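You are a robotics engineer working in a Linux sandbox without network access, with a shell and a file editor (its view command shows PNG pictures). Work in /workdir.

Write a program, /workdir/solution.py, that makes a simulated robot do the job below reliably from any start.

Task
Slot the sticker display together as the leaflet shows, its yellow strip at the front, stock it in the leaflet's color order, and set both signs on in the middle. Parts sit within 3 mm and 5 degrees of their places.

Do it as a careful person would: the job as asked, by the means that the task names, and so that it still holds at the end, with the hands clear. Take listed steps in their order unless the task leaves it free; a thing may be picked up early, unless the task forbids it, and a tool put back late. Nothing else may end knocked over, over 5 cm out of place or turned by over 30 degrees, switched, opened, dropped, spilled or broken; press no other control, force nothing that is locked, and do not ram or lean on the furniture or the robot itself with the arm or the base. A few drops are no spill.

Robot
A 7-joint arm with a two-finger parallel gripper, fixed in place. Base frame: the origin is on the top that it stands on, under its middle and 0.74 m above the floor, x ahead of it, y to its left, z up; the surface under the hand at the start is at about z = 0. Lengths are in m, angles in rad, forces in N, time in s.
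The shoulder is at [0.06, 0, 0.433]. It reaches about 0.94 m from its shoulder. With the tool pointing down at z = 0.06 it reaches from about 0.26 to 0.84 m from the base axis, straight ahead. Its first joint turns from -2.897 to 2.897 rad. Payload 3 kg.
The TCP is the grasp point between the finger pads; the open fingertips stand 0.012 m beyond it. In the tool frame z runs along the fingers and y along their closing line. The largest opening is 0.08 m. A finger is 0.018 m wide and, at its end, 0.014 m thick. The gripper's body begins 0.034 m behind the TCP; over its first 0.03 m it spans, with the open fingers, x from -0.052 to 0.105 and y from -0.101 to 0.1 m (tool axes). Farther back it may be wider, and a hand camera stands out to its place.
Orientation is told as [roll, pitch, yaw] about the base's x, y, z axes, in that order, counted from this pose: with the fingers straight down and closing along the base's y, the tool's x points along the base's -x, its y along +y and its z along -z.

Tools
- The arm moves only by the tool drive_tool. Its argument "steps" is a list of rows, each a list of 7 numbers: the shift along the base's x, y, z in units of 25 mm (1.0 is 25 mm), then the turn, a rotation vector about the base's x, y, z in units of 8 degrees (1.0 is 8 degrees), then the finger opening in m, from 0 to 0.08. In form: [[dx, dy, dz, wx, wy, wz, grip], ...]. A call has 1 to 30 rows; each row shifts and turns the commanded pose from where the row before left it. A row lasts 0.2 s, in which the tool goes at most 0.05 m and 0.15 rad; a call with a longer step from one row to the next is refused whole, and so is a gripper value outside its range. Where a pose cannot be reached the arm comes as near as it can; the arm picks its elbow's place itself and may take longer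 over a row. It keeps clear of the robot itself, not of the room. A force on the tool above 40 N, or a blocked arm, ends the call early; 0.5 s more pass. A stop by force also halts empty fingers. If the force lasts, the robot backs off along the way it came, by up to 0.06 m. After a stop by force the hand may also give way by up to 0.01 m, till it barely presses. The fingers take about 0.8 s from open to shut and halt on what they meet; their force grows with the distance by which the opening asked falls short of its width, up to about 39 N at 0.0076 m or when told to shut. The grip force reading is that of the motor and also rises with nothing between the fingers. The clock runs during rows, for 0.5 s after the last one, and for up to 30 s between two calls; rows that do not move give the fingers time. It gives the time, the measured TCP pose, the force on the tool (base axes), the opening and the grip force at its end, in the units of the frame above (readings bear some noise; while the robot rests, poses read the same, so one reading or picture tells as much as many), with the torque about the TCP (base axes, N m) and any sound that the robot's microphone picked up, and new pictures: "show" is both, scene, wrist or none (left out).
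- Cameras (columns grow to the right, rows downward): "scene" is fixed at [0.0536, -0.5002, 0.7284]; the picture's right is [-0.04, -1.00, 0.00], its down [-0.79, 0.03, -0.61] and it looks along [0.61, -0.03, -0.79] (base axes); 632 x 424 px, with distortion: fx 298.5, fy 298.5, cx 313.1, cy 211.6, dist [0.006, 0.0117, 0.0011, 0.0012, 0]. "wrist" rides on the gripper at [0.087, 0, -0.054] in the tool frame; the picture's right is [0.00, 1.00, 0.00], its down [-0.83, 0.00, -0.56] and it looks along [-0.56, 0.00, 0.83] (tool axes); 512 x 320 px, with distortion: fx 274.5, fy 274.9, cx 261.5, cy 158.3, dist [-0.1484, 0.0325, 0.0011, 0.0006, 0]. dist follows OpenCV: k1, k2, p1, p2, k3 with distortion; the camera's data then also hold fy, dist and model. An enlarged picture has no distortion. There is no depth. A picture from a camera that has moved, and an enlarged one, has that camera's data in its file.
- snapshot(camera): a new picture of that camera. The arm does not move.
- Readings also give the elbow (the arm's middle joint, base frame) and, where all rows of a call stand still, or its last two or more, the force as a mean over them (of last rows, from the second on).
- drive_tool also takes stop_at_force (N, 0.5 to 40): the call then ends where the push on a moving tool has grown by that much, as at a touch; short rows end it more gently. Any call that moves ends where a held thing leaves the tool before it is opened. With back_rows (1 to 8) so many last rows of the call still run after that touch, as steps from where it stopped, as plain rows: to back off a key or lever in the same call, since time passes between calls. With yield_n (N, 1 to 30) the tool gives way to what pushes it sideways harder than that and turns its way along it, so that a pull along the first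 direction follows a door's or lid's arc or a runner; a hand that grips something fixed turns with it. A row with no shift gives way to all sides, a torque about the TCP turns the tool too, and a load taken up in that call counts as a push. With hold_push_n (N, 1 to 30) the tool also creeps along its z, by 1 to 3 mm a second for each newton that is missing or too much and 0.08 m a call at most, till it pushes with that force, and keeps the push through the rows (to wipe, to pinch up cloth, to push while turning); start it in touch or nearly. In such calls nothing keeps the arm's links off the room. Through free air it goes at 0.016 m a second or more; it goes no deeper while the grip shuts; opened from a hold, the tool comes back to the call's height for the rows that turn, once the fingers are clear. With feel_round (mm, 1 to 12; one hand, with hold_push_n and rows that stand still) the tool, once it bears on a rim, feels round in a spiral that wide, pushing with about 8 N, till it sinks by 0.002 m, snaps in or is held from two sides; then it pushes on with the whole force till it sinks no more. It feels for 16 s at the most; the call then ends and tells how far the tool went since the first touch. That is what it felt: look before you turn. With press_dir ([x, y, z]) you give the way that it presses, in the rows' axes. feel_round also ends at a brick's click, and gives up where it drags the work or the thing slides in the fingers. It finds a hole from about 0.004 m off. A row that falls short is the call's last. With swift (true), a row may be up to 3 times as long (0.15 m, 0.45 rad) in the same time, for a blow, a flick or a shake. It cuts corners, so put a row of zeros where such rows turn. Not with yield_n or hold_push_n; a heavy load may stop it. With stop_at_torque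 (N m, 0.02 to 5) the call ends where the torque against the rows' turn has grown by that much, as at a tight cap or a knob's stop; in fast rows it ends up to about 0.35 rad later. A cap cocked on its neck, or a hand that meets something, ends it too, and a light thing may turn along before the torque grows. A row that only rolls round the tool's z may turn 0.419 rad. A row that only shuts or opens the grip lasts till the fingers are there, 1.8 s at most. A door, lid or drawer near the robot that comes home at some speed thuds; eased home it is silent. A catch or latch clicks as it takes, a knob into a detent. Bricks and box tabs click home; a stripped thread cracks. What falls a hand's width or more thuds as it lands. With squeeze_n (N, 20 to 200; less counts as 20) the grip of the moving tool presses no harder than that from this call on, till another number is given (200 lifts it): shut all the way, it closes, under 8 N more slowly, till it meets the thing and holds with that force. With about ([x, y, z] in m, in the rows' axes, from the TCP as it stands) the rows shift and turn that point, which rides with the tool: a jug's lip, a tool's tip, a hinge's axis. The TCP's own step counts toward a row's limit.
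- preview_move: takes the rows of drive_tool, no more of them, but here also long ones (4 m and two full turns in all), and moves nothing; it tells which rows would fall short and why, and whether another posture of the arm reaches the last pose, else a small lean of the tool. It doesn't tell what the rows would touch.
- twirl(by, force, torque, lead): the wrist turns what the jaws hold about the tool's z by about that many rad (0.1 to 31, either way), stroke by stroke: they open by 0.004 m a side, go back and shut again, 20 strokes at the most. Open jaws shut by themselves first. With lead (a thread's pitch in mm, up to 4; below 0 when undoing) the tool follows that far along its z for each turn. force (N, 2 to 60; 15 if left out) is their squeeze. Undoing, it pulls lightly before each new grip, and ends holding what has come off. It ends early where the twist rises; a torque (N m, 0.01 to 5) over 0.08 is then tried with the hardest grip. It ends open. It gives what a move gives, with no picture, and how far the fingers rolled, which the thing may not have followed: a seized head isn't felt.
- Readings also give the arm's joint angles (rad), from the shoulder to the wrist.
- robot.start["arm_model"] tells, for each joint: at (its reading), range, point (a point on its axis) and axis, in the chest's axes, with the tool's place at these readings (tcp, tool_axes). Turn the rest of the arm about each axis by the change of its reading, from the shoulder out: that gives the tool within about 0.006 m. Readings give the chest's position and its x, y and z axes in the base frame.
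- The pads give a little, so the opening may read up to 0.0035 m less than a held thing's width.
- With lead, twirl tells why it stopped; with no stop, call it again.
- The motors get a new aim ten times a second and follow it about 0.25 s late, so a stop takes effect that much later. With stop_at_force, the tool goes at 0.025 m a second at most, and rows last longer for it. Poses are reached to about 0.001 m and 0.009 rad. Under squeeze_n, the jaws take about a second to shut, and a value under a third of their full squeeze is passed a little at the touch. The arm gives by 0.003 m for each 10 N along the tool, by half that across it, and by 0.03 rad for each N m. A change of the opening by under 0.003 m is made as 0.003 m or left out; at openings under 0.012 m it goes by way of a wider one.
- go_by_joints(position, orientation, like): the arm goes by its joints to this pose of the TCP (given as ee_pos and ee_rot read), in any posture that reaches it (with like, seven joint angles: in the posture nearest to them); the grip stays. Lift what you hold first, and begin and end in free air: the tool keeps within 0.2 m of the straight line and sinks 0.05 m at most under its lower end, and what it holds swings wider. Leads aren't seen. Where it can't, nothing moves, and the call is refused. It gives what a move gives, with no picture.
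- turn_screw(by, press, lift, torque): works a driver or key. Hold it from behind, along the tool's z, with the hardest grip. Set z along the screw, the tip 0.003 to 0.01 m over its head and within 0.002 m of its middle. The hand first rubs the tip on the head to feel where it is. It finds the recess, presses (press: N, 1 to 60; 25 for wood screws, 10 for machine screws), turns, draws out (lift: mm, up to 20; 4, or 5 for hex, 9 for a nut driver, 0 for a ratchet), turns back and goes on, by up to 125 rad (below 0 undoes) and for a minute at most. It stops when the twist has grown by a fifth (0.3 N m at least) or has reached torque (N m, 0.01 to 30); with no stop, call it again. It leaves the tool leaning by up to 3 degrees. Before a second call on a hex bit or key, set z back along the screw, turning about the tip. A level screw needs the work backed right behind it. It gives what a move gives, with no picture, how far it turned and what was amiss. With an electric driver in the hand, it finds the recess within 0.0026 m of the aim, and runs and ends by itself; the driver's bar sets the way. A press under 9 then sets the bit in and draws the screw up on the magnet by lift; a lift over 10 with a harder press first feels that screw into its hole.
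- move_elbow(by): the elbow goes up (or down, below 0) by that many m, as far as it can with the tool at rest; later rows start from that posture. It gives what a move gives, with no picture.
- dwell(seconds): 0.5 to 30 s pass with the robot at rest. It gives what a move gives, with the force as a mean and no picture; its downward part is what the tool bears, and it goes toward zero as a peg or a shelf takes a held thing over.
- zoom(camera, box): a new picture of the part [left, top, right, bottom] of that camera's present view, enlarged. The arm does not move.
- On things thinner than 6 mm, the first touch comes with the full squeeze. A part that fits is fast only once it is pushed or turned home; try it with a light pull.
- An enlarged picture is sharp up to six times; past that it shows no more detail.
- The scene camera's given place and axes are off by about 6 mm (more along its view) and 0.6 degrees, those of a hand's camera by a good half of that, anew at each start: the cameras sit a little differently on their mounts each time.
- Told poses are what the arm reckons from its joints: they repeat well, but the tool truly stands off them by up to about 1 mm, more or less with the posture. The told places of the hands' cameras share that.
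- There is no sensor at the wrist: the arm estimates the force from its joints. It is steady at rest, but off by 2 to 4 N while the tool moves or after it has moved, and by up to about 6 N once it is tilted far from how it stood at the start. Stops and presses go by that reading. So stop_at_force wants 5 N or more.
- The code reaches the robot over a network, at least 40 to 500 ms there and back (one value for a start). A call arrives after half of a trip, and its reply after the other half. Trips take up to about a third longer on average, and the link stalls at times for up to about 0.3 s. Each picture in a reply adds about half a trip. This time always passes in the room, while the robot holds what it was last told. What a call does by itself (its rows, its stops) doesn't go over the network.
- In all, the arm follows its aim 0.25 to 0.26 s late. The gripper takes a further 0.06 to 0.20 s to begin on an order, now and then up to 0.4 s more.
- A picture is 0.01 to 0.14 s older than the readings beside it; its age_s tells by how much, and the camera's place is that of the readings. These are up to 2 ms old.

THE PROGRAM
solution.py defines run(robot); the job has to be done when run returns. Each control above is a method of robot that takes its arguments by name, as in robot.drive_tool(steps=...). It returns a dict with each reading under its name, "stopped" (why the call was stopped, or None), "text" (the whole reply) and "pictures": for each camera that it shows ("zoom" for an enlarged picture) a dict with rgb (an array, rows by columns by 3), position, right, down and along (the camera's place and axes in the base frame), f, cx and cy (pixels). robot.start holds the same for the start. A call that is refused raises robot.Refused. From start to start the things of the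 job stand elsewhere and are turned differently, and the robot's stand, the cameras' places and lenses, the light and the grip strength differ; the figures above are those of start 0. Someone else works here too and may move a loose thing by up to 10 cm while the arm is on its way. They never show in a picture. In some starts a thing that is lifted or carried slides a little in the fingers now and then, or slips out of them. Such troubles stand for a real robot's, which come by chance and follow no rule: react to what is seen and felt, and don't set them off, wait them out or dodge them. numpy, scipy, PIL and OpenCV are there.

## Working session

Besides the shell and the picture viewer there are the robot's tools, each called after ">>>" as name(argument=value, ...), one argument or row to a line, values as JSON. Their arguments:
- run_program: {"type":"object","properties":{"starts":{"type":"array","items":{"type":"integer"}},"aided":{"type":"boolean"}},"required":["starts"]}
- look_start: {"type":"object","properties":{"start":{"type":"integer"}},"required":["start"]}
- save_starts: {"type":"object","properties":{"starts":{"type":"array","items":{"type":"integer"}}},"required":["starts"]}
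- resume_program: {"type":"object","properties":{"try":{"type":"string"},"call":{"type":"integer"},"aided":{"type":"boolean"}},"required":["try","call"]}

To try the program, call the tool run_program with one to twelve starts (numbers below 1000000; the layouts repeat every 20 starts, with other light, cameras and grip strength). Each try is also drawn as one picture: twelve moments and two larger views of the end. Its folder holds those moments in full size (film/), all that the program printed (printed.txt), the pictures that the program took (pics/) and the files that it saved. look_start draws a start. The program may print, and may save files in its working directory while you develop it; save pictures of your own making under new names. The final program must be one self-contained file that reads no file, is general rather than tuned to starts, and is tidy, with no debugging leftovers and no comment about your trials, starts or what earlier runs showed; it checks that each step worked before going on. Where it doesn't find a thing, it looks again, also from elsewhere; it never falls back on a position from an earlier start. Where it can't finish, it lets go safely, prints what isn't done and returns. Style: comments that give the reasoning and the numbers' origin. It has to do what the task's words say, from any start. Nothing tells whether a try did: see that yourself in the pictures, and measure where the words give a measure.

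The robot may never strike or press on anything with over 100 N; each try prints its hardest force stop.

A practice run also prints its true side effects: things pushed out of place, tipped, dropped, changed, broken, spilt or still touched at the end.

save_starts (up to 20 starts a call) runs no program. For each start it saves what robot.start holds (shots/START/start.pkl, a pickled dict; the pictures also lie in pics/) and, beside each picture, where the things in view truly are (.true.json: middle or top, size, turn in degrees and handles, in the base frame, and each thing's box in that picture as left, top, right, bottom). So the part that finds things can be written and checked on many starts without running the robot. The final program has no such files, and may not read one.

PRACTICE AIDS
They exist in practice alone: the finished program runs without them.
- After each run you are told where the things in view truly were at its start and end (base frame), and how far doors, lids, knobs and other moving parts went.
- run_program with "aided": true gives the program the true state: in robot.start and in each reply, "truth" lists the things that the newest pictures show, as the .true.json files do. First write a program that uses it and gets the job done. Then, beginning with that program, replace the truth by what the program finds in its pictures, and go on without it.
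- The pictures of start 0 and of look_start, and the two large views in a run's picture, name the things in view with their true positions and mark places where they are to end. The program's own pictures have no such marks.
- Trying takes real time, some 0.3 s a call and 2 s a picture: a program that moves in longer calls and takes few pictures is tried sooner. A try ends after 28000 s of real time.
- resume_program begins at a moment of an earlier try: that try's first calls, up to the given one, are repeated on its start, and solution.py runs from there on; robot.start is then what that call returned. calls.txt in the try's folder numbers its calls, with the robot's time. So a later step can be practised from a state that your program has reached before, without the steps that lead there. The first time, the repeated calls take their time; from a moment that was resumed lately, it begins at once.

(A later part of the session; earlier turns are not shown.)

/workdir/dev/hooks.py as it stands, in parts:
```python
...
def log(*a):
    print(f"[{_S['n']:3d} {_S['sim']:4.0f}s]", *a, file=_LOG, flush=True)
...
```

>>> run_program(
  starts=[64,75,80,81,82,83,84,85,86,87,88,89],
  aided=true,
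)

```text
start 64: the program ran to its end; ended at 279 s after 140 calls; force stops 0; side effects: none; picture: runs/024_start64/film.png
truly, at the start (base frame, m): low step middle [0.304, -0.233, 0.021], turned 45.0 degrees; high step middle [0.262, -0.191, 0.033], turned 45.0 degrees; stepped side middle [0.38, -0.112, 0.06], turned 45.0 degrees; stepped side middle [0.426, -0.066, 0.06], turned 45.0 degrees; slotted rail middle [0.463, -0.393, 0.02], turned 45.0 degrees; slotted rail middle [0.424, -0.354, 0.02], turned 45.0 degrees; slotted rail middle [0.385, -0.315, 0.02], turned 45.0 degrees; back panel middle [0.346, -0.276, 0.032], turned 45.0 degrees; red sticker box middle [0.912, 0.045, 0.041], turned 39.0 degrees; orange sticker box middle [0.74, 0.221, 0.041], turned 67.0 degrees; yellow sticker box middle [0.665, -0.235, 0.041], turned -90.0 degrees; green sticker box middle [0.805, -0.002, 0.041], turned -68.0 degrees; teal sticker box middle [0.691, -0.165, 0.041], turned -45.0 degrees; blue sticker box middle [0.865, 0.075, 0.041], turned -167.0 degrees; purple sticker box middle [0.694, 0.006, 0.041], turned 80.0 degrees; pink sticker box middle [0.704, 0.153, 0.041], turned -51.0 degrees
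truly, at the end (base frame, m): low step middle [0.557, -0.133, 0.039], turned 45.0 degrees; high step middle [0.54, -0.115, 0.051], turned 45.0 degrees; stepped side middle [0.608, -0.078, 0.07], turned 45.0 degrees; stepped side middle [0.503, -0.183, 0.07], turned 45.0 degrees; slotted rail middle [0.564, -0.14, 0.062], turned 45.0 degrees; slotted rail middle [0.581, -0.157, 0.038], turned 45.0 degrees; slotted rail middle [0.547, -0.122, 0.086], turned 45.0 degrees; back panel middle [0.53, -0.104, 0.098], turned 45.0 degrees; red sticker box middle [0.912, 0.045, 0.041], turned 39.0 degrees; orange sticker box middle [0.74, 0.221, 0.041], turned 67.0 degrees; yellow sticker box middle [0.665, -0.235, 0.041], turned -90.0 degrees; green sticker box middle [0.805, -0.002, 0.041], turned -68.0 degrees; teal sticker box middle [0.691, -0.165, 0.041], turned -45.0 degrees; blue sticker box middle [0.866, 0.075, 0.041], turned -167.0 degrees; purple sticker box middle [0.694, 0.006, 0.041], turned 80.0 degrees; pink sticker box middle [0.704, 0.153, 0.041], turned -51.0 degrees

start 75: the program ran to its end; ended at 437 s after 188 calls; force stops 1, the hardest at 40 N; side effects: none; picture: runs/024_start75/film.png
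truly, at the start (base frame, m): low step middle [0.269, 0.085, 0.021], turned 45.0 degrees; high step middle [0.226, 0.127, 0.033], turned 45.0 degrees; stepped side middle [0.345, 0.206, 0.06], turned 45.0 degrees; stepped side middle [0.391, 0.252, 0.06], turned 45.0 degrees; slotted rail middle [0.428, -0.074, 0.02], turned 45.0 degrees; slotted rail middle [0.389, -0.035, 0.02], turned 45.0 degrees; slotted rail middle [0.35, 0.003, 0.02], turned 45.0 degrees; back panel middle [0.311, 0.042, 0.032], turned 45.0 degrees; red sticker box middle [0.585, 0.355, 0.041], turned -14.0 degrees; orange sticker box middle [0.677, 0.148, 0.041], turned 97.0 degrees; yellow sticker box middle [0.675, 0.537, 0.041], turned -43.0 degrees; green sticker box middle [0.82, 0.281, 0.041], turned 57.0 degrees; teal sticker box middle [0.512, 0.42, 0.041], turned 32.0 degrees; blue sticker box middle [0.682, 0.247, 0.041], turned 155.0 degrees; purple sticker box middle [0.62, 0.121, 0.041], turned -40.0 degrees; pink sticker box middle [0.743, 0.416, 0.041], turned 148.0 degrees
truly, at the end (base frame, m): low step middle [0.522, 0.186, 0.039], turned 45.0 degrees; high step middle [0.504, 0.203, 0.051], turned 45.0 degrees; stepped side middle [0.467, 0.135, 0.07], turned 45.0 degrees; stepped side middle [0.572, 0.24, 0.07], turned 45.0 degrees; slotted rail middle [0.528, 0.179, 0.062], turned 45.0 degrees; slotted rail middle [0.51, 0.196, 0.086], turned 45.0 degrees; slotted rail middle [0.545, 0.162, 0.038], turned 45.0 degrees; back panel middle [0.494, 0.214, 0.098], turned 45.0 degrees; red sticker box middle [0.585, 0.355, 0.041], turned -14.0 degrees; orange sticker box middle [0.677, 0.149, 0.041], turned 97.0 degrees; green sticker box middle [0.82, 0.281, 0.041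], turned 57.0 degrees; teal sticker box middle [0.512, 0.42, 0.041], turned 32.0 degrees; blue sticker box middle [0.682, 0.247, 0.041], turned 155.0 degrees; purple sticker box middle [0.62, 0.121, 0.041], turned -40.0 degrees; pink sticker box middle [0.743, 0.416, 0.041], turned 148.0 degrees; brown sticker box middle [0.59, 0.064, 0.041], turned -108.0 degrees

start 80: the program ran to its end; ended at 765 s after 285 calls; force stops 0; side effects: none; picture: runs/024_start80/film.png
truly, at the start (base frame, m): low step middle [0.301, -0.219, 0.021], turned -133.0 degrees; high step middle [0.262, -0.191, 0.033], turned 45.0 degrees; stepped side middle [0.38, -0.112, 0.06], turned 45.0 degrees; stepped side middle [0.426, -0.066, 0.06], turned 45.0 degrees; slotted rail middle [0.463, -0.393, 0.02], turned 45.0 degrees; slotted rail middle [0.424, -0.354, 0.02], turned 45.0 degrees; slotted rail middle [0.385, -0.315, 0.02], turned 45.0 degrees; back panel middle [0.346, -0.276, 0.032], turned 45.0 degrees; red sticker box middle [0.717, 0.03, 0.041], turned 77.0 degrees; orange sticker box middle [0.675, -0.158, 0.041], turned 10.0 degrees; yellow sticker box middle [0.878, 0.017, 0.041], turned -80.0 degrees; green sticker box middle [0.583, -0.278, 0.041], turned -61.0 degrees; teal sticker box middle [0.865, 0.087, 0.041], turned 26.0 degrees; blue sticker box middle [0.774, -0.063, 0.041], turned -106.0 degrees; purple sticker box middle [0.803, -0.107, 0.041], turned 30.0 degrees; pink sticker box middle [0.643, 0.208, 0.041], turned 85.0 degrees
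truly, at the end (base frame, m): low step middle [0.557, -0.133, 0.039], turned -135.0 degrees; high step middle [0.54, -0.116, 0.051], turned 45.0 degrees; stepped side middle [0.608, -0.078, 0.07], turned 45.0 degrees; stepped side middle [0.503, -0.184, 0.07], turned 45.0 degrees; slotted rail middle [0.565, -0.14, 0.062], turned 45.0 degrees; slotted rail middle [0.582, -0.157, 0.038], turned 45.0 degrees; slotted rail middle [0.547, -0.123, 0.086], turned 45.0 degrees; back panel middle [0.53, -0.105, 0.098], turned 45.0 degrees; red sticker box middle [0.717, 0.03, 0.041], turned 77.0 degrees; orange sticker box middle [0.675, -0.158, 0.041], turned 10.0 degrees; yellow sticker box middle [0.878, 0.017, 0.041], turned -80.0 degrees; green sticker box middle [0.647, 0.064, 0.041], turned 0.0 degrees; teal sticker box middle [0.865, 0.087, 0.041], turned 26.0 degrees; blue sticker box middle [0.774, -0.063, 0.041], turned -106.0 degrees; purple sticker box middle [0.803, -0.107, 0.041], turned 30.0 degrees; pink sticker box middle [0.643, 0.208, 0.041], turned 85.0 degrees

start 81: the program ran to its end; ended at 309 s after 159 calls; force stops 0; side effects: none; picture: runs/024_start81/film.png
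truly, at the start (base frame, m): low step middle [0.375, -0.163, 0.021], turned 45.0 degrees; high step middle [0.332, -0.12, 0.033], turned 45.0 degrees; stepped side middle [0.451, -0.041, 0.06], turned 45.0 degrees; stepped side middle [0.497, 0.005, 0.06], turned 45.0 degrees; slotted rail middle [0.534, -0.322, 0.02], turned 45.0 degrees; slotted rail middle [0.495, -0.283, 0.02], turned 45.0 degrees; slotted rail middle [0.456, -0.244, 0.02], turned 45.0 degrees; back panel middle [0.417, -0.205, 0.032], turned 45.0 degrees; red sticker box middle [0.726, 0.043, 0.041], turned 152.0 degrees; orange sticker box middle [0.841, -0.041, 0.041], turned 56.0 degrees; yellow sticker box middle [0.872, 0.168, 0.041], turned 149.0 degrees; green sticker box middle [0.87, 0.022, 0.041], turned -36.0 degrees; teal sticker box middle [0.91, 0.074, 0.041], turned 28.0 degrees; blue sticker box middle [0.695, 0.115, 0.041], turned 60.0 degrees; purple sticker box middle [0.823, 0.066, 0.041], turned 161.0 degrees; pink sticker box middle [0.779, 0.279, 0.041], turned -162.0 degrees
truly, at the end (base frame, m): low step middle [0.628, -0.062, 0.039], turned 45.0 degrees; high step middle [0.61, -0.045, 0.051], turned 45.0 degrees; stepped side middle [0.679, -0.008, 0.07], turned 45.0 degrees; stepped side middle [0.573, -0.113, 0.07], turned 45.0 degrees; slotted rail middle [0.652, -0.086, 0.038], turned 45.0 degrees; slotted rail middle [0.635, -0.069, 0.062], turned 45.0 degrees; slotted rail middle [0.618, -0.051, 0.086], turned 45.0 degrees; back panel middle [0.6, -0.034, 0.098], turned 45.0 degrees; red sticker box middle [0.726, 0.043, 0.041], turned 152.0 degrees; orange sticker box middle [0.841, -0.041, 0.041], turned 56.0 degrees; yellow sticker box middle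 [0.872, 0.168, 0.041], turned 149.0 degrees; green sticker box middle [0.87, 0.022, 0.041], turned -36.0 degrees; teal sticker box middle [0.91, 0.074, 0.041], turned 28.0 degrees; blue sticker box middle [0.695, 0.115, 0.041], turned 60.0 degrees; purple sticker box middle [0.823, 0.066, 0.041], turned 161.0 degrees; pink sticker box middle [0.779, 0.279, 0.041], turned -162.0 degrees

start 82: the program ran to its end; ended at 462 s after 220 calls; force stops 0; side effects: none; picture: runs/024_start82/film.png
truly, at the start (base frame, m): low step middle [0.25, -0.18, 0.021], turned 0.0 degrees; high step middle [0.25, -0.12, 0.033], turned 0.0 degrees; stepped side middle [0.39, -0.148, 0.06], turned 0.0 degrees; stepped side middle [0.455, -0.148, 0.06], turned 0.0 degrees; slotted rail middle [0.25, -0.405, 0.02], turned 0.0 degrees; slotted rail middle [0.25, -0.35, 0.02], turned 0.0 degrees; slotted rail middle [0.25, -0.295, 0.02], turned 0.0 degrees; back panel middle [0.25, -0.24, 0.032], turned 0.0 degrees; red sticker box middle [0.464, -0.398, 0.041], turned 173.0 degrees; orange sticker box middle [0.763, -0.307, 0.041], turned 38.0 degrees; yellow sticker box middle [0.637, -0.438, 0.041], turned 118.0 degrees; green sticker box middle [0.544, -0.411, 0.041], turned 168.0 degrees; teal sticker box middle [0.863, -0.188, 0.041], turned 152.0 degrees; blue sticker box middle [0.674, -0.37, 0.041], turned -143.0 degrees; purple sticker box middle [0.495, -0.129, 0.041], turned 161.0 degrees; pink sticker box middle [0.73, -0.183, 0.041], turned -18.0 degrees
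truly, at the end (base frame, m): low step middle [0.5, -0.288, 0.039], turned 0.0 degrees; high step middle [0.5, -0.263, 0.051], turned 0.0 degrees; stepped side middle [0.574, -0.285, 0.07], turned 0.0 degrees; stepped side middle [0.425, -0.285, 0.07], turned 0.0 degrees; slotted rail middle [0.499, -0.297, 0.062], turned 0.0 degrees; slotted rail middle [0.5, -0.322, 0.038], turned 0.0 degrees; slotted rail middle [0.499, -0.273, 0.086], turned 0.0 degrees; back panel middle [0.5, -0.248, 0.098], turned 0.0 degrees; red sticker box middle [0.464, -0.398, 0.041], turned 173.0 degrees; orange sticker box middle [0.763, -0.307, 0.041], turned 38.0 degrees; yellow sticker box middle [0.637, -0.438, 0.041], turned 118.0 degrees; green sticker box middle [0.544, -0.411, 0.041], turned 168.0 degrees; teal sticker box middle [0.863, -0.188, 0.041], turned 152.0 degrees; blue sticker box middle [0.674, -0.37, 0.041], turned -143.0 degrees; purple sticker box middle [0.711, -0.242, 0.041], turned 150.0 degrees; pink sticker box middle [0.73, -0.183, 0.041], turned -18.0 degrees

start 83: the program ran to its end; ended at 1086 s after 372 calls; force stops 0; side effects: none; picture: runs/024_start83/film.png
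truly, at the start (base frame, m): low step middle [0.293, -0.274, 0.021], turned 45.0 degrees; high step middle [0.303, -0.163, 0.033], turned 42.0 degrees; stepped side middle [0.38, -0.112, 0.06], turned 45.0 degrees; stepped side middle [0.426, -0.066, 0.06], turned 45.0 degrees; slotted rail middle [0.463, -0.393, 0.02], turned 45.0 degrees; slotted rail middle [0.424, -0.354, 0.02], turned 45.0 degrees; slotted rail middle [0.385, -0.315, 0.02], turned 45.0 degrees; back panel middle [0.346, -0.276, 0.032], turned 45.0 degrees; red sticker box middle [0.694, 0.064, 0.041], turned -32.0 degrees; orange sticker box middle [0.709, -0.136, 0.041], turned 142.0 degrees; yellow sticker box middle [0.702, -0.189, 0.041], turned 137.0 degrees; green sticker box middle [0.666, -0.222, 0.041], turned -14.0 degrees; teal sticker box middle [0.853, 0.076, 0.041], turned -142.0 degrees; blue sticker box middle [0.826, 0.129, 0.041], turned -34.0 degrees; purple sticker box middle [0.686, 0.238, 0.041], turned -97.0 degrees; pink sticker box middle [0.909, 0.038, 0.041], turned -151.0 degrees
truly, at the end (base frame, m): low step middle [0.557, -0.133, 0.039], turned 45.0 degrees; high step middle [0.539, -0.116, 0.051], turned 45.0 degrees; stepped side middle [0.38, -0.112, 0.06], turned 45.0 degrees; stepped side middle [0.419, -0.098, 0.067], turned 49.0 degrees; slotted rail middle [0.463, -0.393, 0.02], turned 45.0 degrees; slotted rail middle [0.424, -0.354, 0.02], turned 45.0 degrees; slotted rail middle [0.385, -0.315, 0.02], turned 45.0 degrees; back panel middle [0.662, -0.001, 0.032], turned 120.0 degrees; red sticker box middle [0.694, 0.064, 0.041], turned -32.0 degrees; orange sticker box middle [0.709, -0.136, 0.041], turned 142.0 degrees; yellow sticker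 box middle [0.702, -0.189, 0.041], turned 137.0 degrees; green sticker box middle [0.666, -0.222, 0.041], turned -14.0 degrees; teal sticker box middle [0.853, 0.076, 0.041], turned -142.0 degrees; blue sticker box middle [0.826, 0.129, 0.041], turned -34.0 degrees; purple sticker box middle [0.686, 0.238, 0.041], turned -97.0 degrees; pink sticker box middle [0.909, 0.038, 0.041], turned -151.0 degrees
The left side is given up for now: the left side was not found.
Not in place: left side, right side, front rail, middle rail, rear rail, back panel, small sign, yellow box, orange box, red box, blue box, teal box, green box, brown box, pink box, purple box, header sign.

start 84: the program ran to its end; ended at 856 s after 379 calls; force stops 0; side effects: sd rail1 is still touched; picture: runs/024_start84/film.png
truly, at the start (base frame, m): low step middle [0.304, -0.233, 0.021], turned 45.0 degrees; high step middle [0.262, -0.191, 0.033], turned 45.0 degrees; stepped side middle [0.38, -0.112, 0.06], turned 45.0 degrees; stepped side middle [0.426, -0.066, 0.06], turned 45.0 degrees; slotted rail middle [0.463, -0.393, 0.02], turned 45.0 degrees; slotted rail middle [0.424, -0.354, 0.02], turned 45.0 degrees; slotted rail middle [0.385, -0.315, 0.02], turned 45.0 degrees; back panel middle [0.346, -0.276, 0.032], turned 45.0 degrees; red sticker box middle [0.912, 0.045, 0.041], turned 39.0 degrees; orange sticker box middle [0.74, 0.221, 0.041], turned 67.0 degrees; yellow sticker box middle [0.665, -0.235, 0.041], turned -90.0 degrees; green sticker box middle [0.805, -0.002, 0.041], turned -68.0 degrees; teal sticker box middle [0.691, -0.165, 0.041], turned -45.0 degrees; blue sticker box middle [0.865, 0.075, 0.041], turned -167.0 degrees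; purple sticker box middle [0.694, 0.006, 0.041], turned 80.0 degrees; pink sticker box middle [0.704, 0.153, 0.041], turned -51.0 degrees
truly, at the end (base frame, m): low step middle [0.557, -0.129, 0.039], turned 44.0 degrees; high step middle [0.539, -0.112, 0.051], turned 45.0 degrees; stepped side middle [0.607, -0.074, 0.071], turned -136.0 degrees; stepped side middle [0.502, -0.179, 0.07], turned 44.0 degrees; slotted rail middle [0.463, -0.392, 0.02], turned 45.0 degrees; slotted rail middle [0.58, -0.153, 0.052], turned -136.0 degrees; slotted rail middle [0.385, -0.314, 0.02], turned 45.0 degrees; back panel middle [0.347, -0.275, 0.032], turned 45.0 degrees; red sticker box middle [0.912, 0.046, 0.041], turned 39.0 degrees; orange sticker box middle [0.74, 0.221, 0.041], turned 67.0 degrees; yellow sticker box middle [0.665, -0.235, 0.041], turned -90.0 degrees; green sticker box middle [0.805, -0.002, 0.041], turned -68.0 degrees; teal sticker box middle [0.691, -0.164, 0.041], turned -45.0 degrees; blue sticker box middle [0.866, 0.075, 0.041], turned -167.0 degrees; purple sticker box middle [0.694, 0.007, 0.041], turned 80.0 degrees; pink sticker box middle [0.704, 0.153, 0.041], turned -51.0 degrees

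start 85: the program ran to its end; ended at 414 s after 186 calls; force stops 0; side effects: none; picture: runs/024_start85/film.png
truly, at the start (base frame, m): low step middle [0.356, -0.076, 0.021], turned 43.0 degrees; high step middle [0.262, -0.049, 0.033], turned 45.0 degrees; stepped side middle [0.38, 0.03, 0.06], turned 45.0 degrees; stepped side middle [0.426, 0.076, 0.06], turned 45.0 degrees; slotted rail middle [0.463, -0.251, 0.02], turned 45.0 degrees; slotted rail middle [0.424, -0.212, 0.02], turned 45.0 degrees; slotted rail middle [0.385, -0.173, 0.02], turned 45.0 degrees; back panel middle [0.346, -0.134, 0.032], turned 45.0 degrees; red sticker box middle [0.727, -0.017, 0.041], turned -109.0 degrees; orange sticker box middle [0.782, 0.148, 0.041], turned 120.0 degrees; yellow sticker box middle [0.73, 0.188, 0.041], turned 6.0 degrees; green sticker box middle [0.833, 0.088, 0.041], turned -135.0 degrees; teal sticker box middle [0.74, 0.32, 0.041], turned -140.0 degrees; blue sticker box middle [0.446, 0.128, 0.041], turned -49.0 degrees; purple sticker box middle [0.719, 0.261, 0.041], turned -26.0 degrees; pink sticker box middle [0.834, 0.202, 0.041], turned -129.0 degrees
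truly, at the end (base frame, m): low step middle [0.557, 0.008, 0.039], turned 45.0 degrees; high step middle [0.54, 0.026, 0.051], turned 45.0 degrees; stepped side middle [0.608, 0.063, 0.07], turned 45.0 degrees; stepped side middle [0.503, -0.043, 0.07], turned 45.0 degrees; slotted rail middle [0.547, 0.019, 0.086], turned 45.0 degrees; slotted rail middle [0.581, -0.015, 0.038], turned 45.0 degrees; slotted rail middle [0.564, 0.002, 0.062], turned 45.0 degrees; back panel middle [0.529, 0.036, 0.098], turned 45.0 degrees; red sticker box middle [0.727, -0.017, 0.041], turned -109.0 degrees; orange sticker box middle [0.782, 0.148, 0.041], turned 120.0 degrees; yellow sticker box middle [0.73, 0.188, 0.041], turned 6.0 degrees; green sticker box middle [0.833, 0.088, 0.041], turned -135.0 degrees; teal sticker box middle [0.74, 0.32, 0.041], turned -140.0 degrees; blue sticker box middle [0.446, 0.128, 0.041], turned -49.0 degrees; purple sticker box middle [0.719, 0.261, 0.041], turned -26.0 degrees; pink sticker box middle [0.834, 0.202, 0.041], turned -129.0 degrees

start 86: the program ran to its end; ended at 382 s after 179 calls; force stops 0; side effects: none; picture: runs/024_start86/film.png
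truly, at the start (base frame, m): low step middle [0.304, -0.233, 0.021], turned 45.0 degrees; high step middle [0.262, -0.191, 0.033], turned 45.0 degrees; stepped side middle [0.38, -0.112, 0.06], turned 45.0 degrees; stepped side middle [0.426, -0.066, 0.06], turned 45.0 degrees; slotted rail middle [0.463, -0.393, 0.02], turned 45.0 degrees; slotted rail middle [0.424, -0.354, 0.02], turned 45.0 degrees; slotted rail middle [0.385, -0.315, 0.02], turned 45.0 degrees; back panel middle [0.346, -0.276, 0.032], turned 45.0 degrees; red sticker box middle [0.79, 0.095, 0.041], turned -158.0 degrees; orange sticker box middle [0.449, -0.029, 0.041], turned -9.0 degrees; yellow sticker box middle [0.506, 0.06, 0.041], turned 59.0 degrees; green sticker box middle [0.699, 0.216, 0.041], turned -47.0 degrees; teal sticker box middle [0.894, 0.005, 0.041], turned -41.0 degrees; blue sticker box middle [0.748, 0.051, 0.041], turned 6.0 degrees; purple sticker box middle [0.701, -0.019, 0.041], turned -168.0 degrees; pink sticker box middle [0.691, -0.142, 0.041], turned -15.0 degrees
truly, at the end (base frame, m): low step middle [0.557, -0.133, 0.039], turned 45.0 degrees; high step middle [0.54, -0.116, 0.051], turned 45.0 degrees; stepped side middle [0.608, -0.079, 0.07], turned 45.0 degrees; stepped side middle [0.502, -0.184, 0.07], turned 45.0 degrees; slotted rail middle [0.563, -0.14, 0.062], turned 45.0 degrees; slotted rail middle [0.581, -0.157, 0.038], turned 45.0 degrees; slotted rail middle [0.546, -0.123, 0.086], turned 45.0 degrees; back panel middle [0.529, -0.105, 0.098], turned 45.0 degrees; red sticker box middle [0.79, 0.095, 0.041], turned -158.0 degrees; orange sticker box middle [0.646, 0.034, 0.041], turned 0.0 degrees; yellow sticker box middle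 [0.506, 0.06, 0.041], turned 59.0 degrees; green sticker box middle [0.699, 0.216, 0.041], turned -47.0 degrees; teal sticker box middle [0.895, 0.005, 0.041], turned -41.0 degrees; blue sticker box middle [0.748, 0.051, 0.041], turned 6.0 degrees; purple sticker box middle [0.701, -0.019, 0.041], turned -168.0 degrees; pink sticker box middle [0.691, -0.142, 0.041], turned -15.0 degrees

start 87: the program ran to its end; ended at 387 s after 156 calls; force stops 0; side effects: none; picture: runs/024_start87/film.png
truly, at the start (base frame, m): low step middle [0.259, -0.146, 0.021], turned 40.0 degrees; high step middle [0.262, -0.049, 0.033], turned 45.0 degrees; stepped side middle [0.38, 0.03, 0.06], turned 45.0 degrees; stepped side middle [0.426, 0.076, 0.06], turned 45.0 degrees; slotted rail middle [0.463, -0.251, 0.02], turned 45.0 degrees; slotted rail middle [0.424, -0.212, 0.02], turned 45.0 degrees; slotted rail middle [0.385, -0.173, 0.02], turned 45.0 degrees; back panel middle [0.346, -0.134, 0.032], turned 45.0 degrees; red sticker box middle [0.802, 0.076, 0.041], turned -59.0 degrees; orange sticker box middle [0.845, 0.336, 0.023], turned 51.0 degrees; yellow sticker box middle [0.75, 0.143, 0.041], turned -163.0 degrees; green sticker box middle [0.719, 0.221, 0.041], turned 133.0 degrees; teal sticker box middle [0.907, 0.179, 0.041], turned 163.0 degrees; blue sticker box middle [0.49, 0.185, 0.041], turned 41.0 degrees; purple sticker box middle [0.624, 0.223, 0.041], turned 18.0 degrees; pink sticker box middle [0.764, 0.023, 0.041], turned -68.0 degrees
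truly, at the end (base frame, m): low step middle [0.556, 0.008, 0.039], turned 45.0 degrees; high step middle [0.539, 0.025, 0.051], turned 45.0 degrees; stepped side middle [0.607, 0.063, 0.07], turned 45.0 degrees; stepped side middle [0.502, -0.043, 0.07], turned 45.0 degrees; slotted rail middle [0.604, -0.065, 0.012], turned 46.0 degrees; slotted rail middle [0.58, -0.016, 0.038], turned 45.0 degrees; slotted rail middle [0.385, -0.173, 0.02], turned 45.0 degrees; back panel middle [0.346, -0.134, 0.032], turned 45.0 degrees; red sticker box middle [0.802, 0.076, 0.041], turned -59.0 degrees; yellow sticker box middle [0.75, 0.143, 0.041], turned -163.0 degrees; green sticker box middle [0.719, 0.221, 0.041], turned 133.0 degrees; teal sticker box middle [0.907, 0.179, 0.041], turned 163.0 degrees; blue sticker box middle [0.49, 0.185, 0.041], turned 41.0 degrees; purple sticker box middle [0.624, 0.223, 0.041], turned 18.0 degrees; pink sticker box middle [0.764, 0.023, 0.041], turned -68.0 degrees; brown sticker box middle [0.731, -0.038, 0.041], turned -126.0 degrees
The middle rail is given up for now: there is no way to grip the middle rail.
Not in place: middle rail, rear rail, back panel, small sign, yellow box, orange box, red box, blue box, teal box, green box, brown box, pink box, purple box, header sign.

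start 88: the program ran to its end; ended at 555 s after 230 calls; force stops 0; side effects: none; picture: runs/024_start88/film.png
truly, at the start (base frame, m): low step middle [0.304, -0.233, 0.021], turned 45.0 degrees; high step middle [0.262, -0.191, 0.033], turned 45.0 degrees; stepped side middle [0.38, -0.112, 0.06], turned 45.0 degrees; stepped side middle [0.426, -0.066, 0.06], turned 45.0 degrees; slotted rail middle [0.463, -0.393, 0.02], turned 45.0 degrees; slotted rail middle [0.424, -0.354, 0.02], turned 45.0 degrees; slotted rail middle [0.385, -0.315, 0.02], turned 45.0 degrees; back panel middle [0.346, -0.276, 0.032], turned 45.0 degrees; red sticker box middle [0.674, -0.166, 0.041], turned -105.0 degrees; orange sticker box middle [0.536, 0.01, 0.041], turned 137.0 degrees; yellow sticker box middle [0.611, 0.065, 0.041], turned -78.0 degrees; green sticker box middle [0.539, 0.065, 0.041], turned -45.0 degrees; teal sticker box middle [0.887, -0.013, 0.041], turned -34.0 degrees; blue sticker box middle [0.716, -0.189, 0.041], turned 46.0 degrees; purple sticker box middle [0.757, 0.136, 0.041], turned -137.0 degrees; pink sticker box middle [0.791, -0.045, 0.041], turned -170.0 degrees
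truly, at the end (base frame, m): low step middle [0.557, -0.133, 0.039], turned 45.0 degrees; high step middle [0.54, -0.116, 0.051], turned 45.0 degrees; stepped side middle [0.502, -0.184, 0.07], turned 45.0 degrees; stepped side middle [0.608, -0.079, 0.07], turned 45.0 degrees; slotted rail middle [0.564, -0.14, 0.062], turned 45.0 degrees; slotted rail middle [0.581, -0.157, 0.038], turned 45.0 degrees; slotted rail middle [0.547, -0.122, 0.086], turned 45.0 degrees; back panel middle [0.529, -0.105, 0.098], turned 45.0 degrees; red sticker box middle [0.674, -0.166, 0.041], turned -105.0 degrees; orange sticker box middle [0.536, 0.01, 0.041], turned 137.0 degrees; yellow sticker box middle [0.611, 0.065, 0.041], turned -78.0 degrees; green sticker box middle [0.539, 0.065, 0.041], turned -45.0 degrees; teal sticker box middle [0.887, -0.013, 0.041], turned -34.0 degrees; blue sticker box middle [0.716, -0.189, 0.041], turned 46.0 degrees; purple sticker box middle [0.757, 0.136, 0.041], turned -137.0 degrees; pink sticker box middle [0.791, -0.045, 0.041], turned -170.0 degrees
The small sign is given up for now: there is no way to grip the small sign.

start 89: the program ran to its end; ended at 548 s after 242 calls; force stops 0; side effects: none; picture: runs/024_start89/film.png
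truly, at the start (base frame, m): low step middle [0.304, -0.233, 0.021], turned 45.0 degrees; high step middle [0.262, -0.191, 0.033], turned 45.0 degrees; stepped side middle [0.38, -0.112, 0.06], turned 45.0 degrees; stepped side middle [0.426, -0.066, 0.06], turned 45.0 degrees; slotted rail middle [0.463, -0.393, 0.02], turned 45.0 degrees; slotted rail middle [0.424, -0.354, 0.02], turned 45.0 degrees; slotted rail middle [0.385, -0.315, 0.02], turned 45.0 degrees; back panel middle [0.346, -0.276, 0.032], turned 45.0 degrees; red sticker box middle [0.732, 0.182, 0.041], turned -44.0 degrees; orange sticker box middle [0.605, 0.19, 0.041], turned -170.0 degrees; yellow sticker box middle [0.657, 0.091, 0.041], turned 167.0 degrees; green sticker box middle [0.694, 0.223, 0.041], turned 47.0 degrees; teal sticker box middle [0.889, -0.016, 0.041], turned 156.0 degrees; blue sticker box middle [0.657, -0.192, 0.041], turned -136.0 degrees; purple sticker box middle [0.757, 0.094, 0.041], turned -114.0 degrees; pink sticker box middle [0.871, 0.059, 0.041], turned 166.0 degrees
truly, at the end (base frame, m): low step middle [0.557, -0.133, 0.039], turned 45.0 degrees; high step middle [0.54, -0.115, 0.051], turned 45.0 degrees; stepped side middle [0.608, -0.079, 0.07], turned 45.0 degrees; stepped side middle [0.503, -0.184, 0.07], turned 45.0 degrees; slotted rail middle [0.564, -0.14, 0.062], turned -135.0 degrees; slotted rail middle [0.582, -0.158, 0.038], turned 45.0 degrees; slotted rail middle [0.547, -0.123, 0.086], turned 45.0 degrees; back panel middle [0.53, -0.106, 0.098], turned 45.0 degrees; red sticker box middle [0.732, 0.182, 0.041], turned -44.0 degrees; orange sticker box middle [0.605, 0.189, 0.041], turned -170.0 degrees; yellow sticker box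 middle [0.657, 0.091, 0.041], turned 166.0 degrees; green sticker box middle [0.694, 0.223, 0.041], turned 47.0 degrees; teal sticker box middle [0.889, -0.016, 0.041], turned 156.0 degrees; blue sticker box middle [0.657, -0.192, 0.041], turned -136.0 degrees; pink sticker box middle [0.871, 0.059, 0.041], turned 166.0 degrees; brown sticker box middle [0.588, -0.257, 0.041], turned 61.0 degrees
Not in place: yellow box, orange box, red box, blue box, teal box, green box, brown box, pink box, purple box.
```

```bash
cd /workdir && cat > dev/after.sh <<'EOF'
#!/bin/bash
# after.sh RUN lines : log from the first loss on
grep -A${2:-60} -m1 "LOST\|DROPPED" runs/$1/log.txt | grep -v "held merit\|last look\|unwound\|RECOVER\|  display True" | sed 's/ | time_s.*//; s/ real [0-9]* cpu.*//' | cut -c1-175
EOF
chmod +x dev/after.sh; for s in 64 75 80; do echo "== $s"; dev/after.sh 024_start$s 110; done
```

```text
== 64
== 75
== 80
[138  371s]   DROPPED ON PURPOSE front rail from 78 mm
[138  371s]   LOST front rail
[138  371s] TROUBLE in hover : it slipped out of the fingers
[140  374s] FRONT RAIL
[142  378s]   seek front rail True (546.9 -266.4 11.7)  TRUE-est (1 2 0) tilt 90/90 yaw 0
[149  401s]   STUDIED front rail True [1.51, 1.56] own 1.55 at (-101 -88 -15) up [-0.  1. -0.]  TRUE-est (2 1 0) tilt 90/90 yaw 0
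[149  401s]   plan front rail cpu 10.1 front rail
[151  415s]   plan front rail cpu 4.5 front rail
[157  430s]   took front rail (30 10 11) w 22 open 32 gap 21.0 lean 0 roll 0 price 5.06 r 0.59  TRUE-est (2 1 0) tilt 90/90 yaw 0
[160  440s]   lower h=0.3 off (-0.5 -0.6) F (-0 2 -0)  
[162  443s]   parked at (-250 111 -15) up [0. 1. 0.]
[162  443s] FRONT RAIL
[164  447s]   plan front rail cpu 3.8 front rail
[170  461s]   took front rail (58 13 11) w 22 open 33 gap 21.2 lean 45 roll 0 price 6.49 r 0.35  TRUE-est (1 1 0) tilt 90/90 yaw 0
[174  473s]   lower h=13.1 off (0.6 -0.4) F (0 -0 -3)  
[175  475s]   lower h=12.6 off (-0.2 -1.2) F (-1 -0 -3)  
[176  477s]   lower h=12.3 off (0.3 0.4) F (-1 -0 -3)  
[177  480s]   lower h=0.5 off (0.2 -1.1) F (-0 -1 -1)  
[179  483s]   parked at (-37 148 71) up [1.  0.1 0. ]
[179  483s] FRONT RAIL
[186  508s]   STUDIED front rail True [0.46, 1.38] own 1.53 at (-30 137 70) up [ 0.99  0.17 -0.  ]  TRUE-est (-0 1 0) tilt 90/90 yaw 0
[186  508s]   plan front rail cpu 3.1 green box
[188  518s]   plan front rail cpu 2.9 green box
[194  529s]   took green box (0 0 60) w 17 open 35 gap 16.4 lean 1 roll 0 price 3.25 r 0.65  TRUE-est (1 1 -0) tilt 0/0 yaw -0
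[197  541s]   lower h=-0.8 off (0.6 -0.1) F (0 0 1)  
[199  544s]   parked at (203 72 -18) up [0. 0. 1.]
[199  544s] FRONT RAIL
[199  544s]   plan front rail cpu 2.8 front rail
[202  555s]   plan front rail cpu 3.0 front rail
[207  566s]   took front rail (72 0 23) w 5 open 24 gap 4.6 lean 46 roll 0 price 6.74 r 0.46  TRUE-est (-0 1 0) tilt 90/90 yaw 0
[211  581s]   lower h=1.2 off (1.2 -0.3) F (-2 1 -1)  
[213  583s]   parked at (-147 -18 -18) up [0. 0. 1.]
[213  583s] FRONT RAIL
[221  602s]   took front rail (32 0 24) w 5 open 24 gap 4.2 lean 0 roll 0 price 3.80 r 0.56  TRUE-est (1 2 -0) tilt 0/0 yaw -0
[224  612s]   lower h=0.3 off (0.3 0.3) F (0 1 1)  
[227  616s]   inspect front rail ok 1 merit 1.64 0.6 mm 0.2 deg (0.6 0.1 0.2)  TRUE-est (1 1 -0) tilt 0/0 yaw -0
[227  616s] MIDDLE RAIL
[235  643s]   STUDIED middle rail True [1.73] own 1.74 at (-250 -120 -7) up [-0.  0.  1.]  TRUE-est (1 1 -0) tilt 0/0 yaw 0
[243  664s]   took middle rail (12 0 24) w 5 open 12 gap 4.2 lean 0 roll 0 price 4.11 r 0.61  TRUE-est (1 1 -0) tilt 0/0 yaw 0
[246  674s]   lower h=0.6 off (0.2 0.0) F (-1 1 -0)  
[249  677s]   inspect middle rail ok 1 merit 1.59 0.4 mm 0.3 deg (0.2 -0.3 0.2)  TRUE-est (1 1 -1) tilt 0/0 yaw -0
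[249  677s] REAR RAIL
[256  702s]   STUDIED rear rail True [1.72] own 1.72 at (-249 -10 -7) up [-0. -0.  1.]  TRUE-est (0 1 -0) tilt 0/0 yaw 0
[264  722s]   took rear rail (-12 0 24) w 5 open 12 gap 4.2 lean 0 roll 0 price 3.77 r 0.50  TRUE-est (0 1 -0) tilt 0/0 yaw 0
[267  732s]   lower h=0.8 off (-0.6 0.0) F (0 1 -1)  
[270  735s]   inspect rear rail BAD 1 merit 1.76 9.0 mm 4.5 deg (-2.3 1.2 8.8)  TRUE-est (3 0 -9) tilt 0/5 yaw -0
[272  739s]   inspect rear rail ok 2 merit 1.76 0.6 mm 0.2 deg (-0.4 -0.4 0.3)  TRUE-est (1 1 -0) tilt 0/0 yaw -0
[272  739s] BACK PANEL
[279  750s]   took back panel (12 0 42) w 5 open 24 gap 4.4 lean 0 roll 0 price 3.04 r 0.44  TRUE-est (1 0 -0) tilt 0/0 yaw -0
[282  762s]   lower h=0.9 off (0.8 0.1) F (-1 -0 -1)  
[285  765s]   inspect back panel ok 1 merit 1.59 0.4 mm 0.2 deg (0.2 -0.3 0.2)  TRUE-est (1 2 -1) tilt 0/0 yaw 0
[285  765s] SMALL SIGN
[285  765s] STOP until
[285  765s] END real 2398
```

```bash
cd /workdir && grep -B6 -A14 "STOPPED" runs/024_start75/log.txt | sed 's/ | time_s.*//' | cut -c1-200 | head -60; for s in 81 82 85 86; do echo "== $s"; dev/after.sh 024_start$s 50 | awk '/^\[.*(LEFT SIDE|BACK PANEL|SMALL SIGN)/ && n++>3 {exit} {print}' | head -32; done
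```

```text
[ 39  104s]   lower h=8.9 off (0.2 0.1) F (-0 0 1)  
[ 40  107s]   lower h=-0.2 off (-0.1 -0.4) F (-1 1 1)  
[ 45  112s]   display True share 0.99 (0.3 -0.7 0.2)(0.0 -0.0 0.1)
[ 45  112s]   inspect low step ok 2 merit 1.41 1.0 mm 0.3 deg (0.6 0.4 -0.7)  TRUE-est (-2 -0 1) tilt 0/0 yaw 0
[ 45  112s] HIGH STEP real 375 cpu 27 j3 0.5
[ 49  122s]   last look 1.66 (-0.1 0.5 -0.0)(0.0 -0.0 -0.2)  TRUE-est (-2 1 1) tilt 0/0 yaw 0
[ 52  126s] STOPPED stopped in row 2: the force on the tool passed its limit at 40 N (the readings are from after the stop); the commanded pose is now the measured one
[ 52  126s] TROUBLE in move : the arm fell 17 mm and 12 degrees short (stopped in row 2: the force on the tool passed its limit at 40 N (the readings are from after the stop); the commanded pose is no
[ 52  126s]    goal (230.1 126.8 75.5) text time_s: 125.5 ee_pos: [0.2285, 0.1259, 0.0583] ee_rot: [0.344, 0.023, 0.779] contact_force: [-0.6, 0.2, 2.6] torque: [0.01, 0.03, -0.36] finger_gap: 0.0232 
[ 52  126s]   RECOVER high step
[ 55  140s]   lower h=0.5 off (0.3 -0.9) F (-0 1 0)  
[ 57  144s]   parked at (233 32 -18) up [0. 0. 1.]
[ 57  144s] HIGH STEP real 498 cpu 32 j3 0.2
[ 64  167s]   STUDIED high step True [1.55, 1.55] own 1.55 at (235 32 6) up [0. 0. 1.]  TRUE-est (-3 -0 0) tilt 0/0 yaw -0
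[ 67  178s]   track header sign True merit 1.39 (0.5 -3.5 0.0)(-0.0 -0.0 -0.5) 
[ 69  180s]   last look 1.89 (-0.6 0.4 0.0)(-0.0 -0.0 -0.0)  TRUE-est (-1 -0 0) tilt 0/0 yaw -0
[ 73  185s]   held merit 1.91 (0.2 0.1 -0.1)(-0.0 0.1 0.0) gap 23.5  TRUE-est (-1 -0 0) tilt 0/0 yaw -0
[ 73  185s]   took high step (0 0 45) w 24 open 42 gap 23.5 lean 0 roll 0 price 3.04 r 0.76  TRUE-est (-1 -0 0) tilt 0/0 yaw -0
[ 75  188s]   held merit 1.55 (0.0 -0.1 -0.1)(0.0 0.1 0.1) gap 23.5  TRUE-est (-1 -0 1) tilt 1/0 yaw -0
[ 76  193s]   lower h=0.3 off (-0.1 -0.0) F (-2 1 -0)  
[ 79  195s]   inspect high step ok 1 merit 1.55 0.4 mm 0.3 deg (0.4 -0.3 0.1)  TRUE-est (-2 -1 0) tilt 0/0 yaw -0
== 81
[119  229s]   DROPPED ON PURPOSE rear rail from 114 mm
[119  229s]   LOST rear rail
[119  229s] TROUBLE in hover : it slipped out of the fingers
[121  230s] REAR RAIL
[123  234s]   seek rear rail True (510.0 -185.5 20.3)  TRUE-est (2 3 13) tilt 4/0 yaw 1
[130  255s]   STUDIED rear rail True [0.76] own 1.76 at (-168 -4 6) up [-0.07  0.    1.  ]  TRUE-est (0 -1 -0) tilt 4/4 yaw 0
[138  273s]   took rear rail (12 0 24) w 5 open 24 gap 4.2 lean 4 roll 0 price 3.09 r 0.53  TRUE-est (0 -1 -0) tilt 4/4 yaw 0
[141  281s]   lower h=0.4 off (0.1 -0.1) F (0 -1 -1)  
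[144  285s]   inspect rear rail ok 1 merit 1.90 0.3 mm 0.2 deg (-0.3 -0.0 0.2)  TRUE-est (0 -1 -0) tilt 0/0 yaw 0
[144  285s] BACK PANEL
[151  293s]   took back panel (-12 0 42) w 5 open 24 gap 4.3 lean 0 roll 0 price 3.03 r 0.46  TRUE-est (0 -0 -0) tilt 0/0 yaw -0
[154  304s]   lower h=0.3 off (-0.1 -0.3) F (0 -2 0)  
[157  306s]   inspect back panel BAD 1 merit 1.93 2.8 mm 2.8 deg (-1.9 -2.1 0.6)  TRUE-est (3 1 -1) tilt 0/3 yaw -0
[159  309s]   inspect back panel ok 2 merit 1.65 0.8 mm 0.1 deg (0.1 -0.4 0.7)  TRUE-est (1 0 -1) tilt 0/0 yaw -0
[159  309s] SMALL SIGN
[159  309s] STOP until
[159  309s] END real 1089
== 82
[141  271s]   DROPPED ON PURPOSE back panel from 130 mm
[141  271s]   LOST back panel
[141  271s] TROUBLE in hover : it slipped out of the fingers
[143  273s] BACK PANEL
[145  276s]   seek back panel False False 
[153  300s]   STUDIED back panel True [0.71, 1.7] own 0.00 at (-90 104 -3) up [0. 1. 0.]  TRUE-est (-0 1 1) tilt 90/90 yaw 0
[153  300s]   plan back panel cpu 2.4 back panel
[156  314s]   plan back panel cpu 2.2 back panel
[162  325s]   took back panel (58 10 23) w 46 open 64 gap 44.9 lean 0 roll 0 price 4.90 r 0.40  TRUE-est (-0 1 1) tilt 90/90 yaw 0
[166  338s]   lower h=2.8 off (0.2 -0.6) F (0 -1 2)  
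[168  340s]   parked at (-237 136 -16) up [0. 1. 0.]
[168  340s] BACK PANEL
[177  362s]   took back panel (-30 13 23) w 46 open 57 gap 44.9 lean 45 roll 0 price 6.08 r 0.29  TRUE-est (-0 1 1) tilt 90/90 yaw -0
[180  371s]   lower h=7.1 off (-0.6 -0.4) F (0 1 1)  
[181  373s]   lower h=7.1 off (-0.8 -0.4) F (2 0 2)  
[182  376s]   lower h=0.6 off (-0.3 0.2) F (1 1 2)  
[184  379s]   parked at (-273 54 71) up [1.  0.1 0. ]
[184  379s] BACK PANEL
[194  409s]   STUDIED back panel True [0.84] own 1.75 at (-251 59 71) up [ 0.99  0.15 -0.  ]  TRUE-est (-0 0 0) tilt 90/90 yaw 1
[202  426s]   took back panel (72 0 47) w 5 open 24 gap 4.6 lean 46 roll 0 price 6.42 r 0.35  TRUE-est (-0 1 0) tilt 90/90 yaw 1
[205  435s]   lower h=0.5 off (-0.4 -0.5) F (-0 2 2)  
[207  439s]   parked at (-208 -37 -18) up [0. 0. 1.]
[207  439s] BACK PANEL
[214  448s]   took back panel (12 0 42) w 5 open 24 gap 4.3 lean 0 roll 0 price 3.03 r 0.43  TRUE-est (-0 -0 1) tilt 0/0 yaw -0
[217  458s]   lower h=1.0 off (0.6 0.1) F (1 1 2)  
[220  462s]   inspect back panel ok 1 merit 1.80 0.2 mm 0.3 deg (-0.1 0.0 0.2)  TRUE-est (-0 0 1) tilt 0/0 yaw -0
== 85
[ 50  131s]   DROPPED ON PURPOSE low step from 58 mm
[ 50  131s]   LOST low step
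[ 50  131s] TROUBLE in hover : it slipped out of the fingers
[ 52  133s] LOW STEP
[ 54  136s]   seek low step False False 
[ 61  160s]   STUDIED low step True [0.27, 1.26] own 0.00 at (-78 21 16) up [-0.19 -0.01  0.98]  TRUE-est (0 0 -0) tilt 11/11 yaw 0
[ 70  178s]   took low step (0 0 21) w 24 open 39 gap 23.1 lean 11 roll 0 price 3.19 r 0.48  TRUE-est (0 1 -0) tilt 11/11 yaw 0
[ 73  184s]   lower h=0.5 off (0.8 -0.1) F (-1 -1 0)  
[ 76  188s]   inspect low step ok 1 merit 1.44 0.6 mm 0.1 deg (0.5 -0.4 0.0)  TRUE-est (-0 1 0) tilt 0/0 yaw -0
[ 76  188s] HIGH STEP
[ 84  199s]   took high step (30 0 47) w 24 open 35 gap 23.4 lean 29 roll 0 price 4.38 r 0.25  TRUE-est (1 1 -0) tilt 0/0 yaw -0
[ 87  209s]   lower h=0.3 off (0.6 -0.0) F (0 -1 1)  
[ 90  211s]   inspect high step ok 1 merit 1.51 0.5 mm 0.3 deg (0.5 -0.1 -0.1)  TRUE-est (0 0 0) tilt 0/0 yaw -0
[ 90  211s] LEFT SIDE
[ 97  222s]   took left side (22 0 76) w 6 open 18 gap 5.6 lean 0 roll 0 price 3.11 r 0.42  TRUE-est (-0 1 -0) tilt 0/0 yaw -0
[101  233s]   lower h=1.2 off (0.3 -0.3) F (-0 -2 0)  
[104  237s]   inspect left side ok 1 merit 1.85 0.3 mm 0.3 deg (0.2 -0.1 0.2)  TRUE-est (0 1 -0) tilt 0/0 yaw -0
[104  237s] RIGHT SIDE
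[113  267s]   STUDIED right side True [1.63] own 1.62 at (-110 138 33) up [0. 0. 1.]  TRUE-est (0 1 0) tilt 0/0 yaw -0
[120  278s]   took right side (22 0 76) w 6 open 20 gap 5.9 lean 0 roll 0 price 3.12 r 0.37  TRUE-est (-0 2 0) tilt 0/0 yaw -1
[123  289s]   lower h=5.5 off (0.6 0.5) F (-1 -1 -0)  
[124  293s]   lower h=1.4 off (0.9 1.0) F (-1 0 1)  
[130  304s]   inspect right side ok 2 merit 1.63 0.6 mm 0.3 deg (0.5 0.1 0.1)  TRUE-est (-0 1 -0) tilt 0/0 yaw -0
[130  304s] FRONT RAIL
[139  325s]   took front rail (-12 0 24) w 5 open 12 gap 4.2 lean 0 roll 0 price 4.09 r 0.47  TRUE-est (0 1 -0) tilt 0/0 yaw -0
[142  334s]   lower h=0.7 off (-0.0 0.0) F (0 -0 4)  
[145  337s]   inspect front rail ok 1 merit 1.94 0.2 mm 0.2 deg (-0.0 0.0 0.2)  TRUE-est (-0 1 -0) tilt 0/0 yaw -0
[145  337s] MIDDLE RAIL
[152  348s]   took middle rail (12 0 24) w 5 open 12 gap 4.2 lean 0 roll 0 price 4.09 r 0.42  TRUE-est (0 1 -0) tilt 0/0 yaw -0
[155  357s]   lower h=0.7 off (0.4 -0.4) F (-1 -1 2)  
[158  360s]   inspect middle rail BAD 1 merit 1.79 3.4 mm 6.3 deg (-2.6 -2.8 1.2)  TRUE-est (3 2 -1) tilt 0/6 yaw 0
[160  363s]   inspect middle rail ok 2 merit 1.83 0.7 mm 0.1 deg (0.2 -0.6 0.3)  TRUE-est (-0 1 -0) tilt 0/0 yaw 0
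== 86
[ 53  131s]   DROPPED ON PURPOSE high step from 65 mm
[ 53  131s]   LOST high step
[ 53  131s] TROUBLE in hover : it slipped out of the fingers
[ 55  133s] HIGH STEP
[ 57  137s]   seek high step False False 
[ 65  162s]   STUDIED high step True [0.55, 1.36] own 0.00 at (-85 65 25) up [-0.13  0.18  0.98]  TRUE-est (1 1 -0) tilt 13/13 yaw 0
[ 68  175s]   track right side True merit 1.24 (7.2 -4.6 -0.0)(-0.0 0.0 -3.8)  TRUE-est (0 1 -0) tilt 4/0 yaw 4
[ 74  182s]   took high step (-15 0 46) w 24 open 36 gap 23.5 lean 11 roll 0 price 3.69 r 0.48  TRUE-est (1 1 -0) tilt 13/13 yaw 1
[ 77  189s]   lower h=-0.2 off (0.4 -0.4) F (1 -1 2)  
[ 80  192s]   inspect high step ok 1 merit 1.54 0.4 mm 0.1 deg (-0.1 -0.4 -0.0)  TRUE-est (1 1 -1) tilt 0/0 yaw 0
[ 80  192s] LEFT SIDE
[ 88  203s]   took orange box (-18 0 60) w 17 open 33 gap 16.5 lean 0 roll 0 price 3.28 r 0.47  TRUE-est (1 1 -0) tilt 0/0 yaw 0
[ 91  212s]   lower h=-1.4 off (1.3 -0.8) F (1 -1 -0)  
[ 93  216s]   parked at (181 52 -17) up [0. 0. 1.]
[ 93  216s] LEFT SIDE
[100  225s]   took left side (22 0 76) w 6 open 18 gap 6.0 lean 0 roll 0 price 3.08 r 0.41  TRUE-est (1 1 -0) tilt 0/0 yaw -0
[104  236s]   lower h=1.1 off (0.6 0.6) F (1 -0 1)  
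[107  240s]   inspect left side ok 1 merit 1.78 0.5 mm 0.1 deg (0.5 0.3 0.1)  TRUE-est (1 -0 -1) tilt 0/0 yaw -0
[107  240s] RIGHT SIDE
[115  256s]   took right side (22 0 76) w 6 open 24 gap 6.0 lean 1 roll 0 price 3.13 r 0.38  TRUE-est (1 1 -0) tilt 5/0 yaw 4
[119  269s]   lower h=0.6 off (-0.2 0.4) F (1 0 1)  
[122  272s]   inspect right side ok 1 merit 1.85 0.2 mm 0.1 deg (-0.2 0.0 0.1)  TRUE-est (1 1 -1) tilt 0/0 yaw 0
[122  272s] FRONT RAIL
[129  286s]   took front rail (12 0 24) w 5 open 12 gap 4.3 lean 0 roll 0 price 4.11 r 0.55  TRUE-est (1 1 -1) tilt 0/0 yaw 0
[132  295s]   lower h=0.3 off (-0.2 -0.7) F (1 0 0)  
[135  298s]   inspect front rail ok 1 merit 1.96 0.8 mm 0.1 deg (0.1 -0.8 0.2)  TRUE-est (1 0 -1) tilt 0/0 yaw 0
[135  298s] MIDDLE RAIL
[142  309s]   took middle rail (12 0 24) w 5 open 12 gap 4.3 lean 0 roll 0 price 4.10 r 0.61  TRUE-est (1 1 -0) tilt 0/0 yaw 0
[145  317s]   lower h=10.4 off (0.2 -0.9) F (1 -1 0)  
[146  320s]   lower h=0.9 off (0.1 0.1) F (2 -1 1)  
[151  327s]   inspect middle rail ok 2 merit 1.90 0.5 mm 0.1 deg (-0.3 -0.3 0.3)  TRUE-est (2 1 -1) tilt 0/0 yaw 0
[151  327s] REAR RAIL
```

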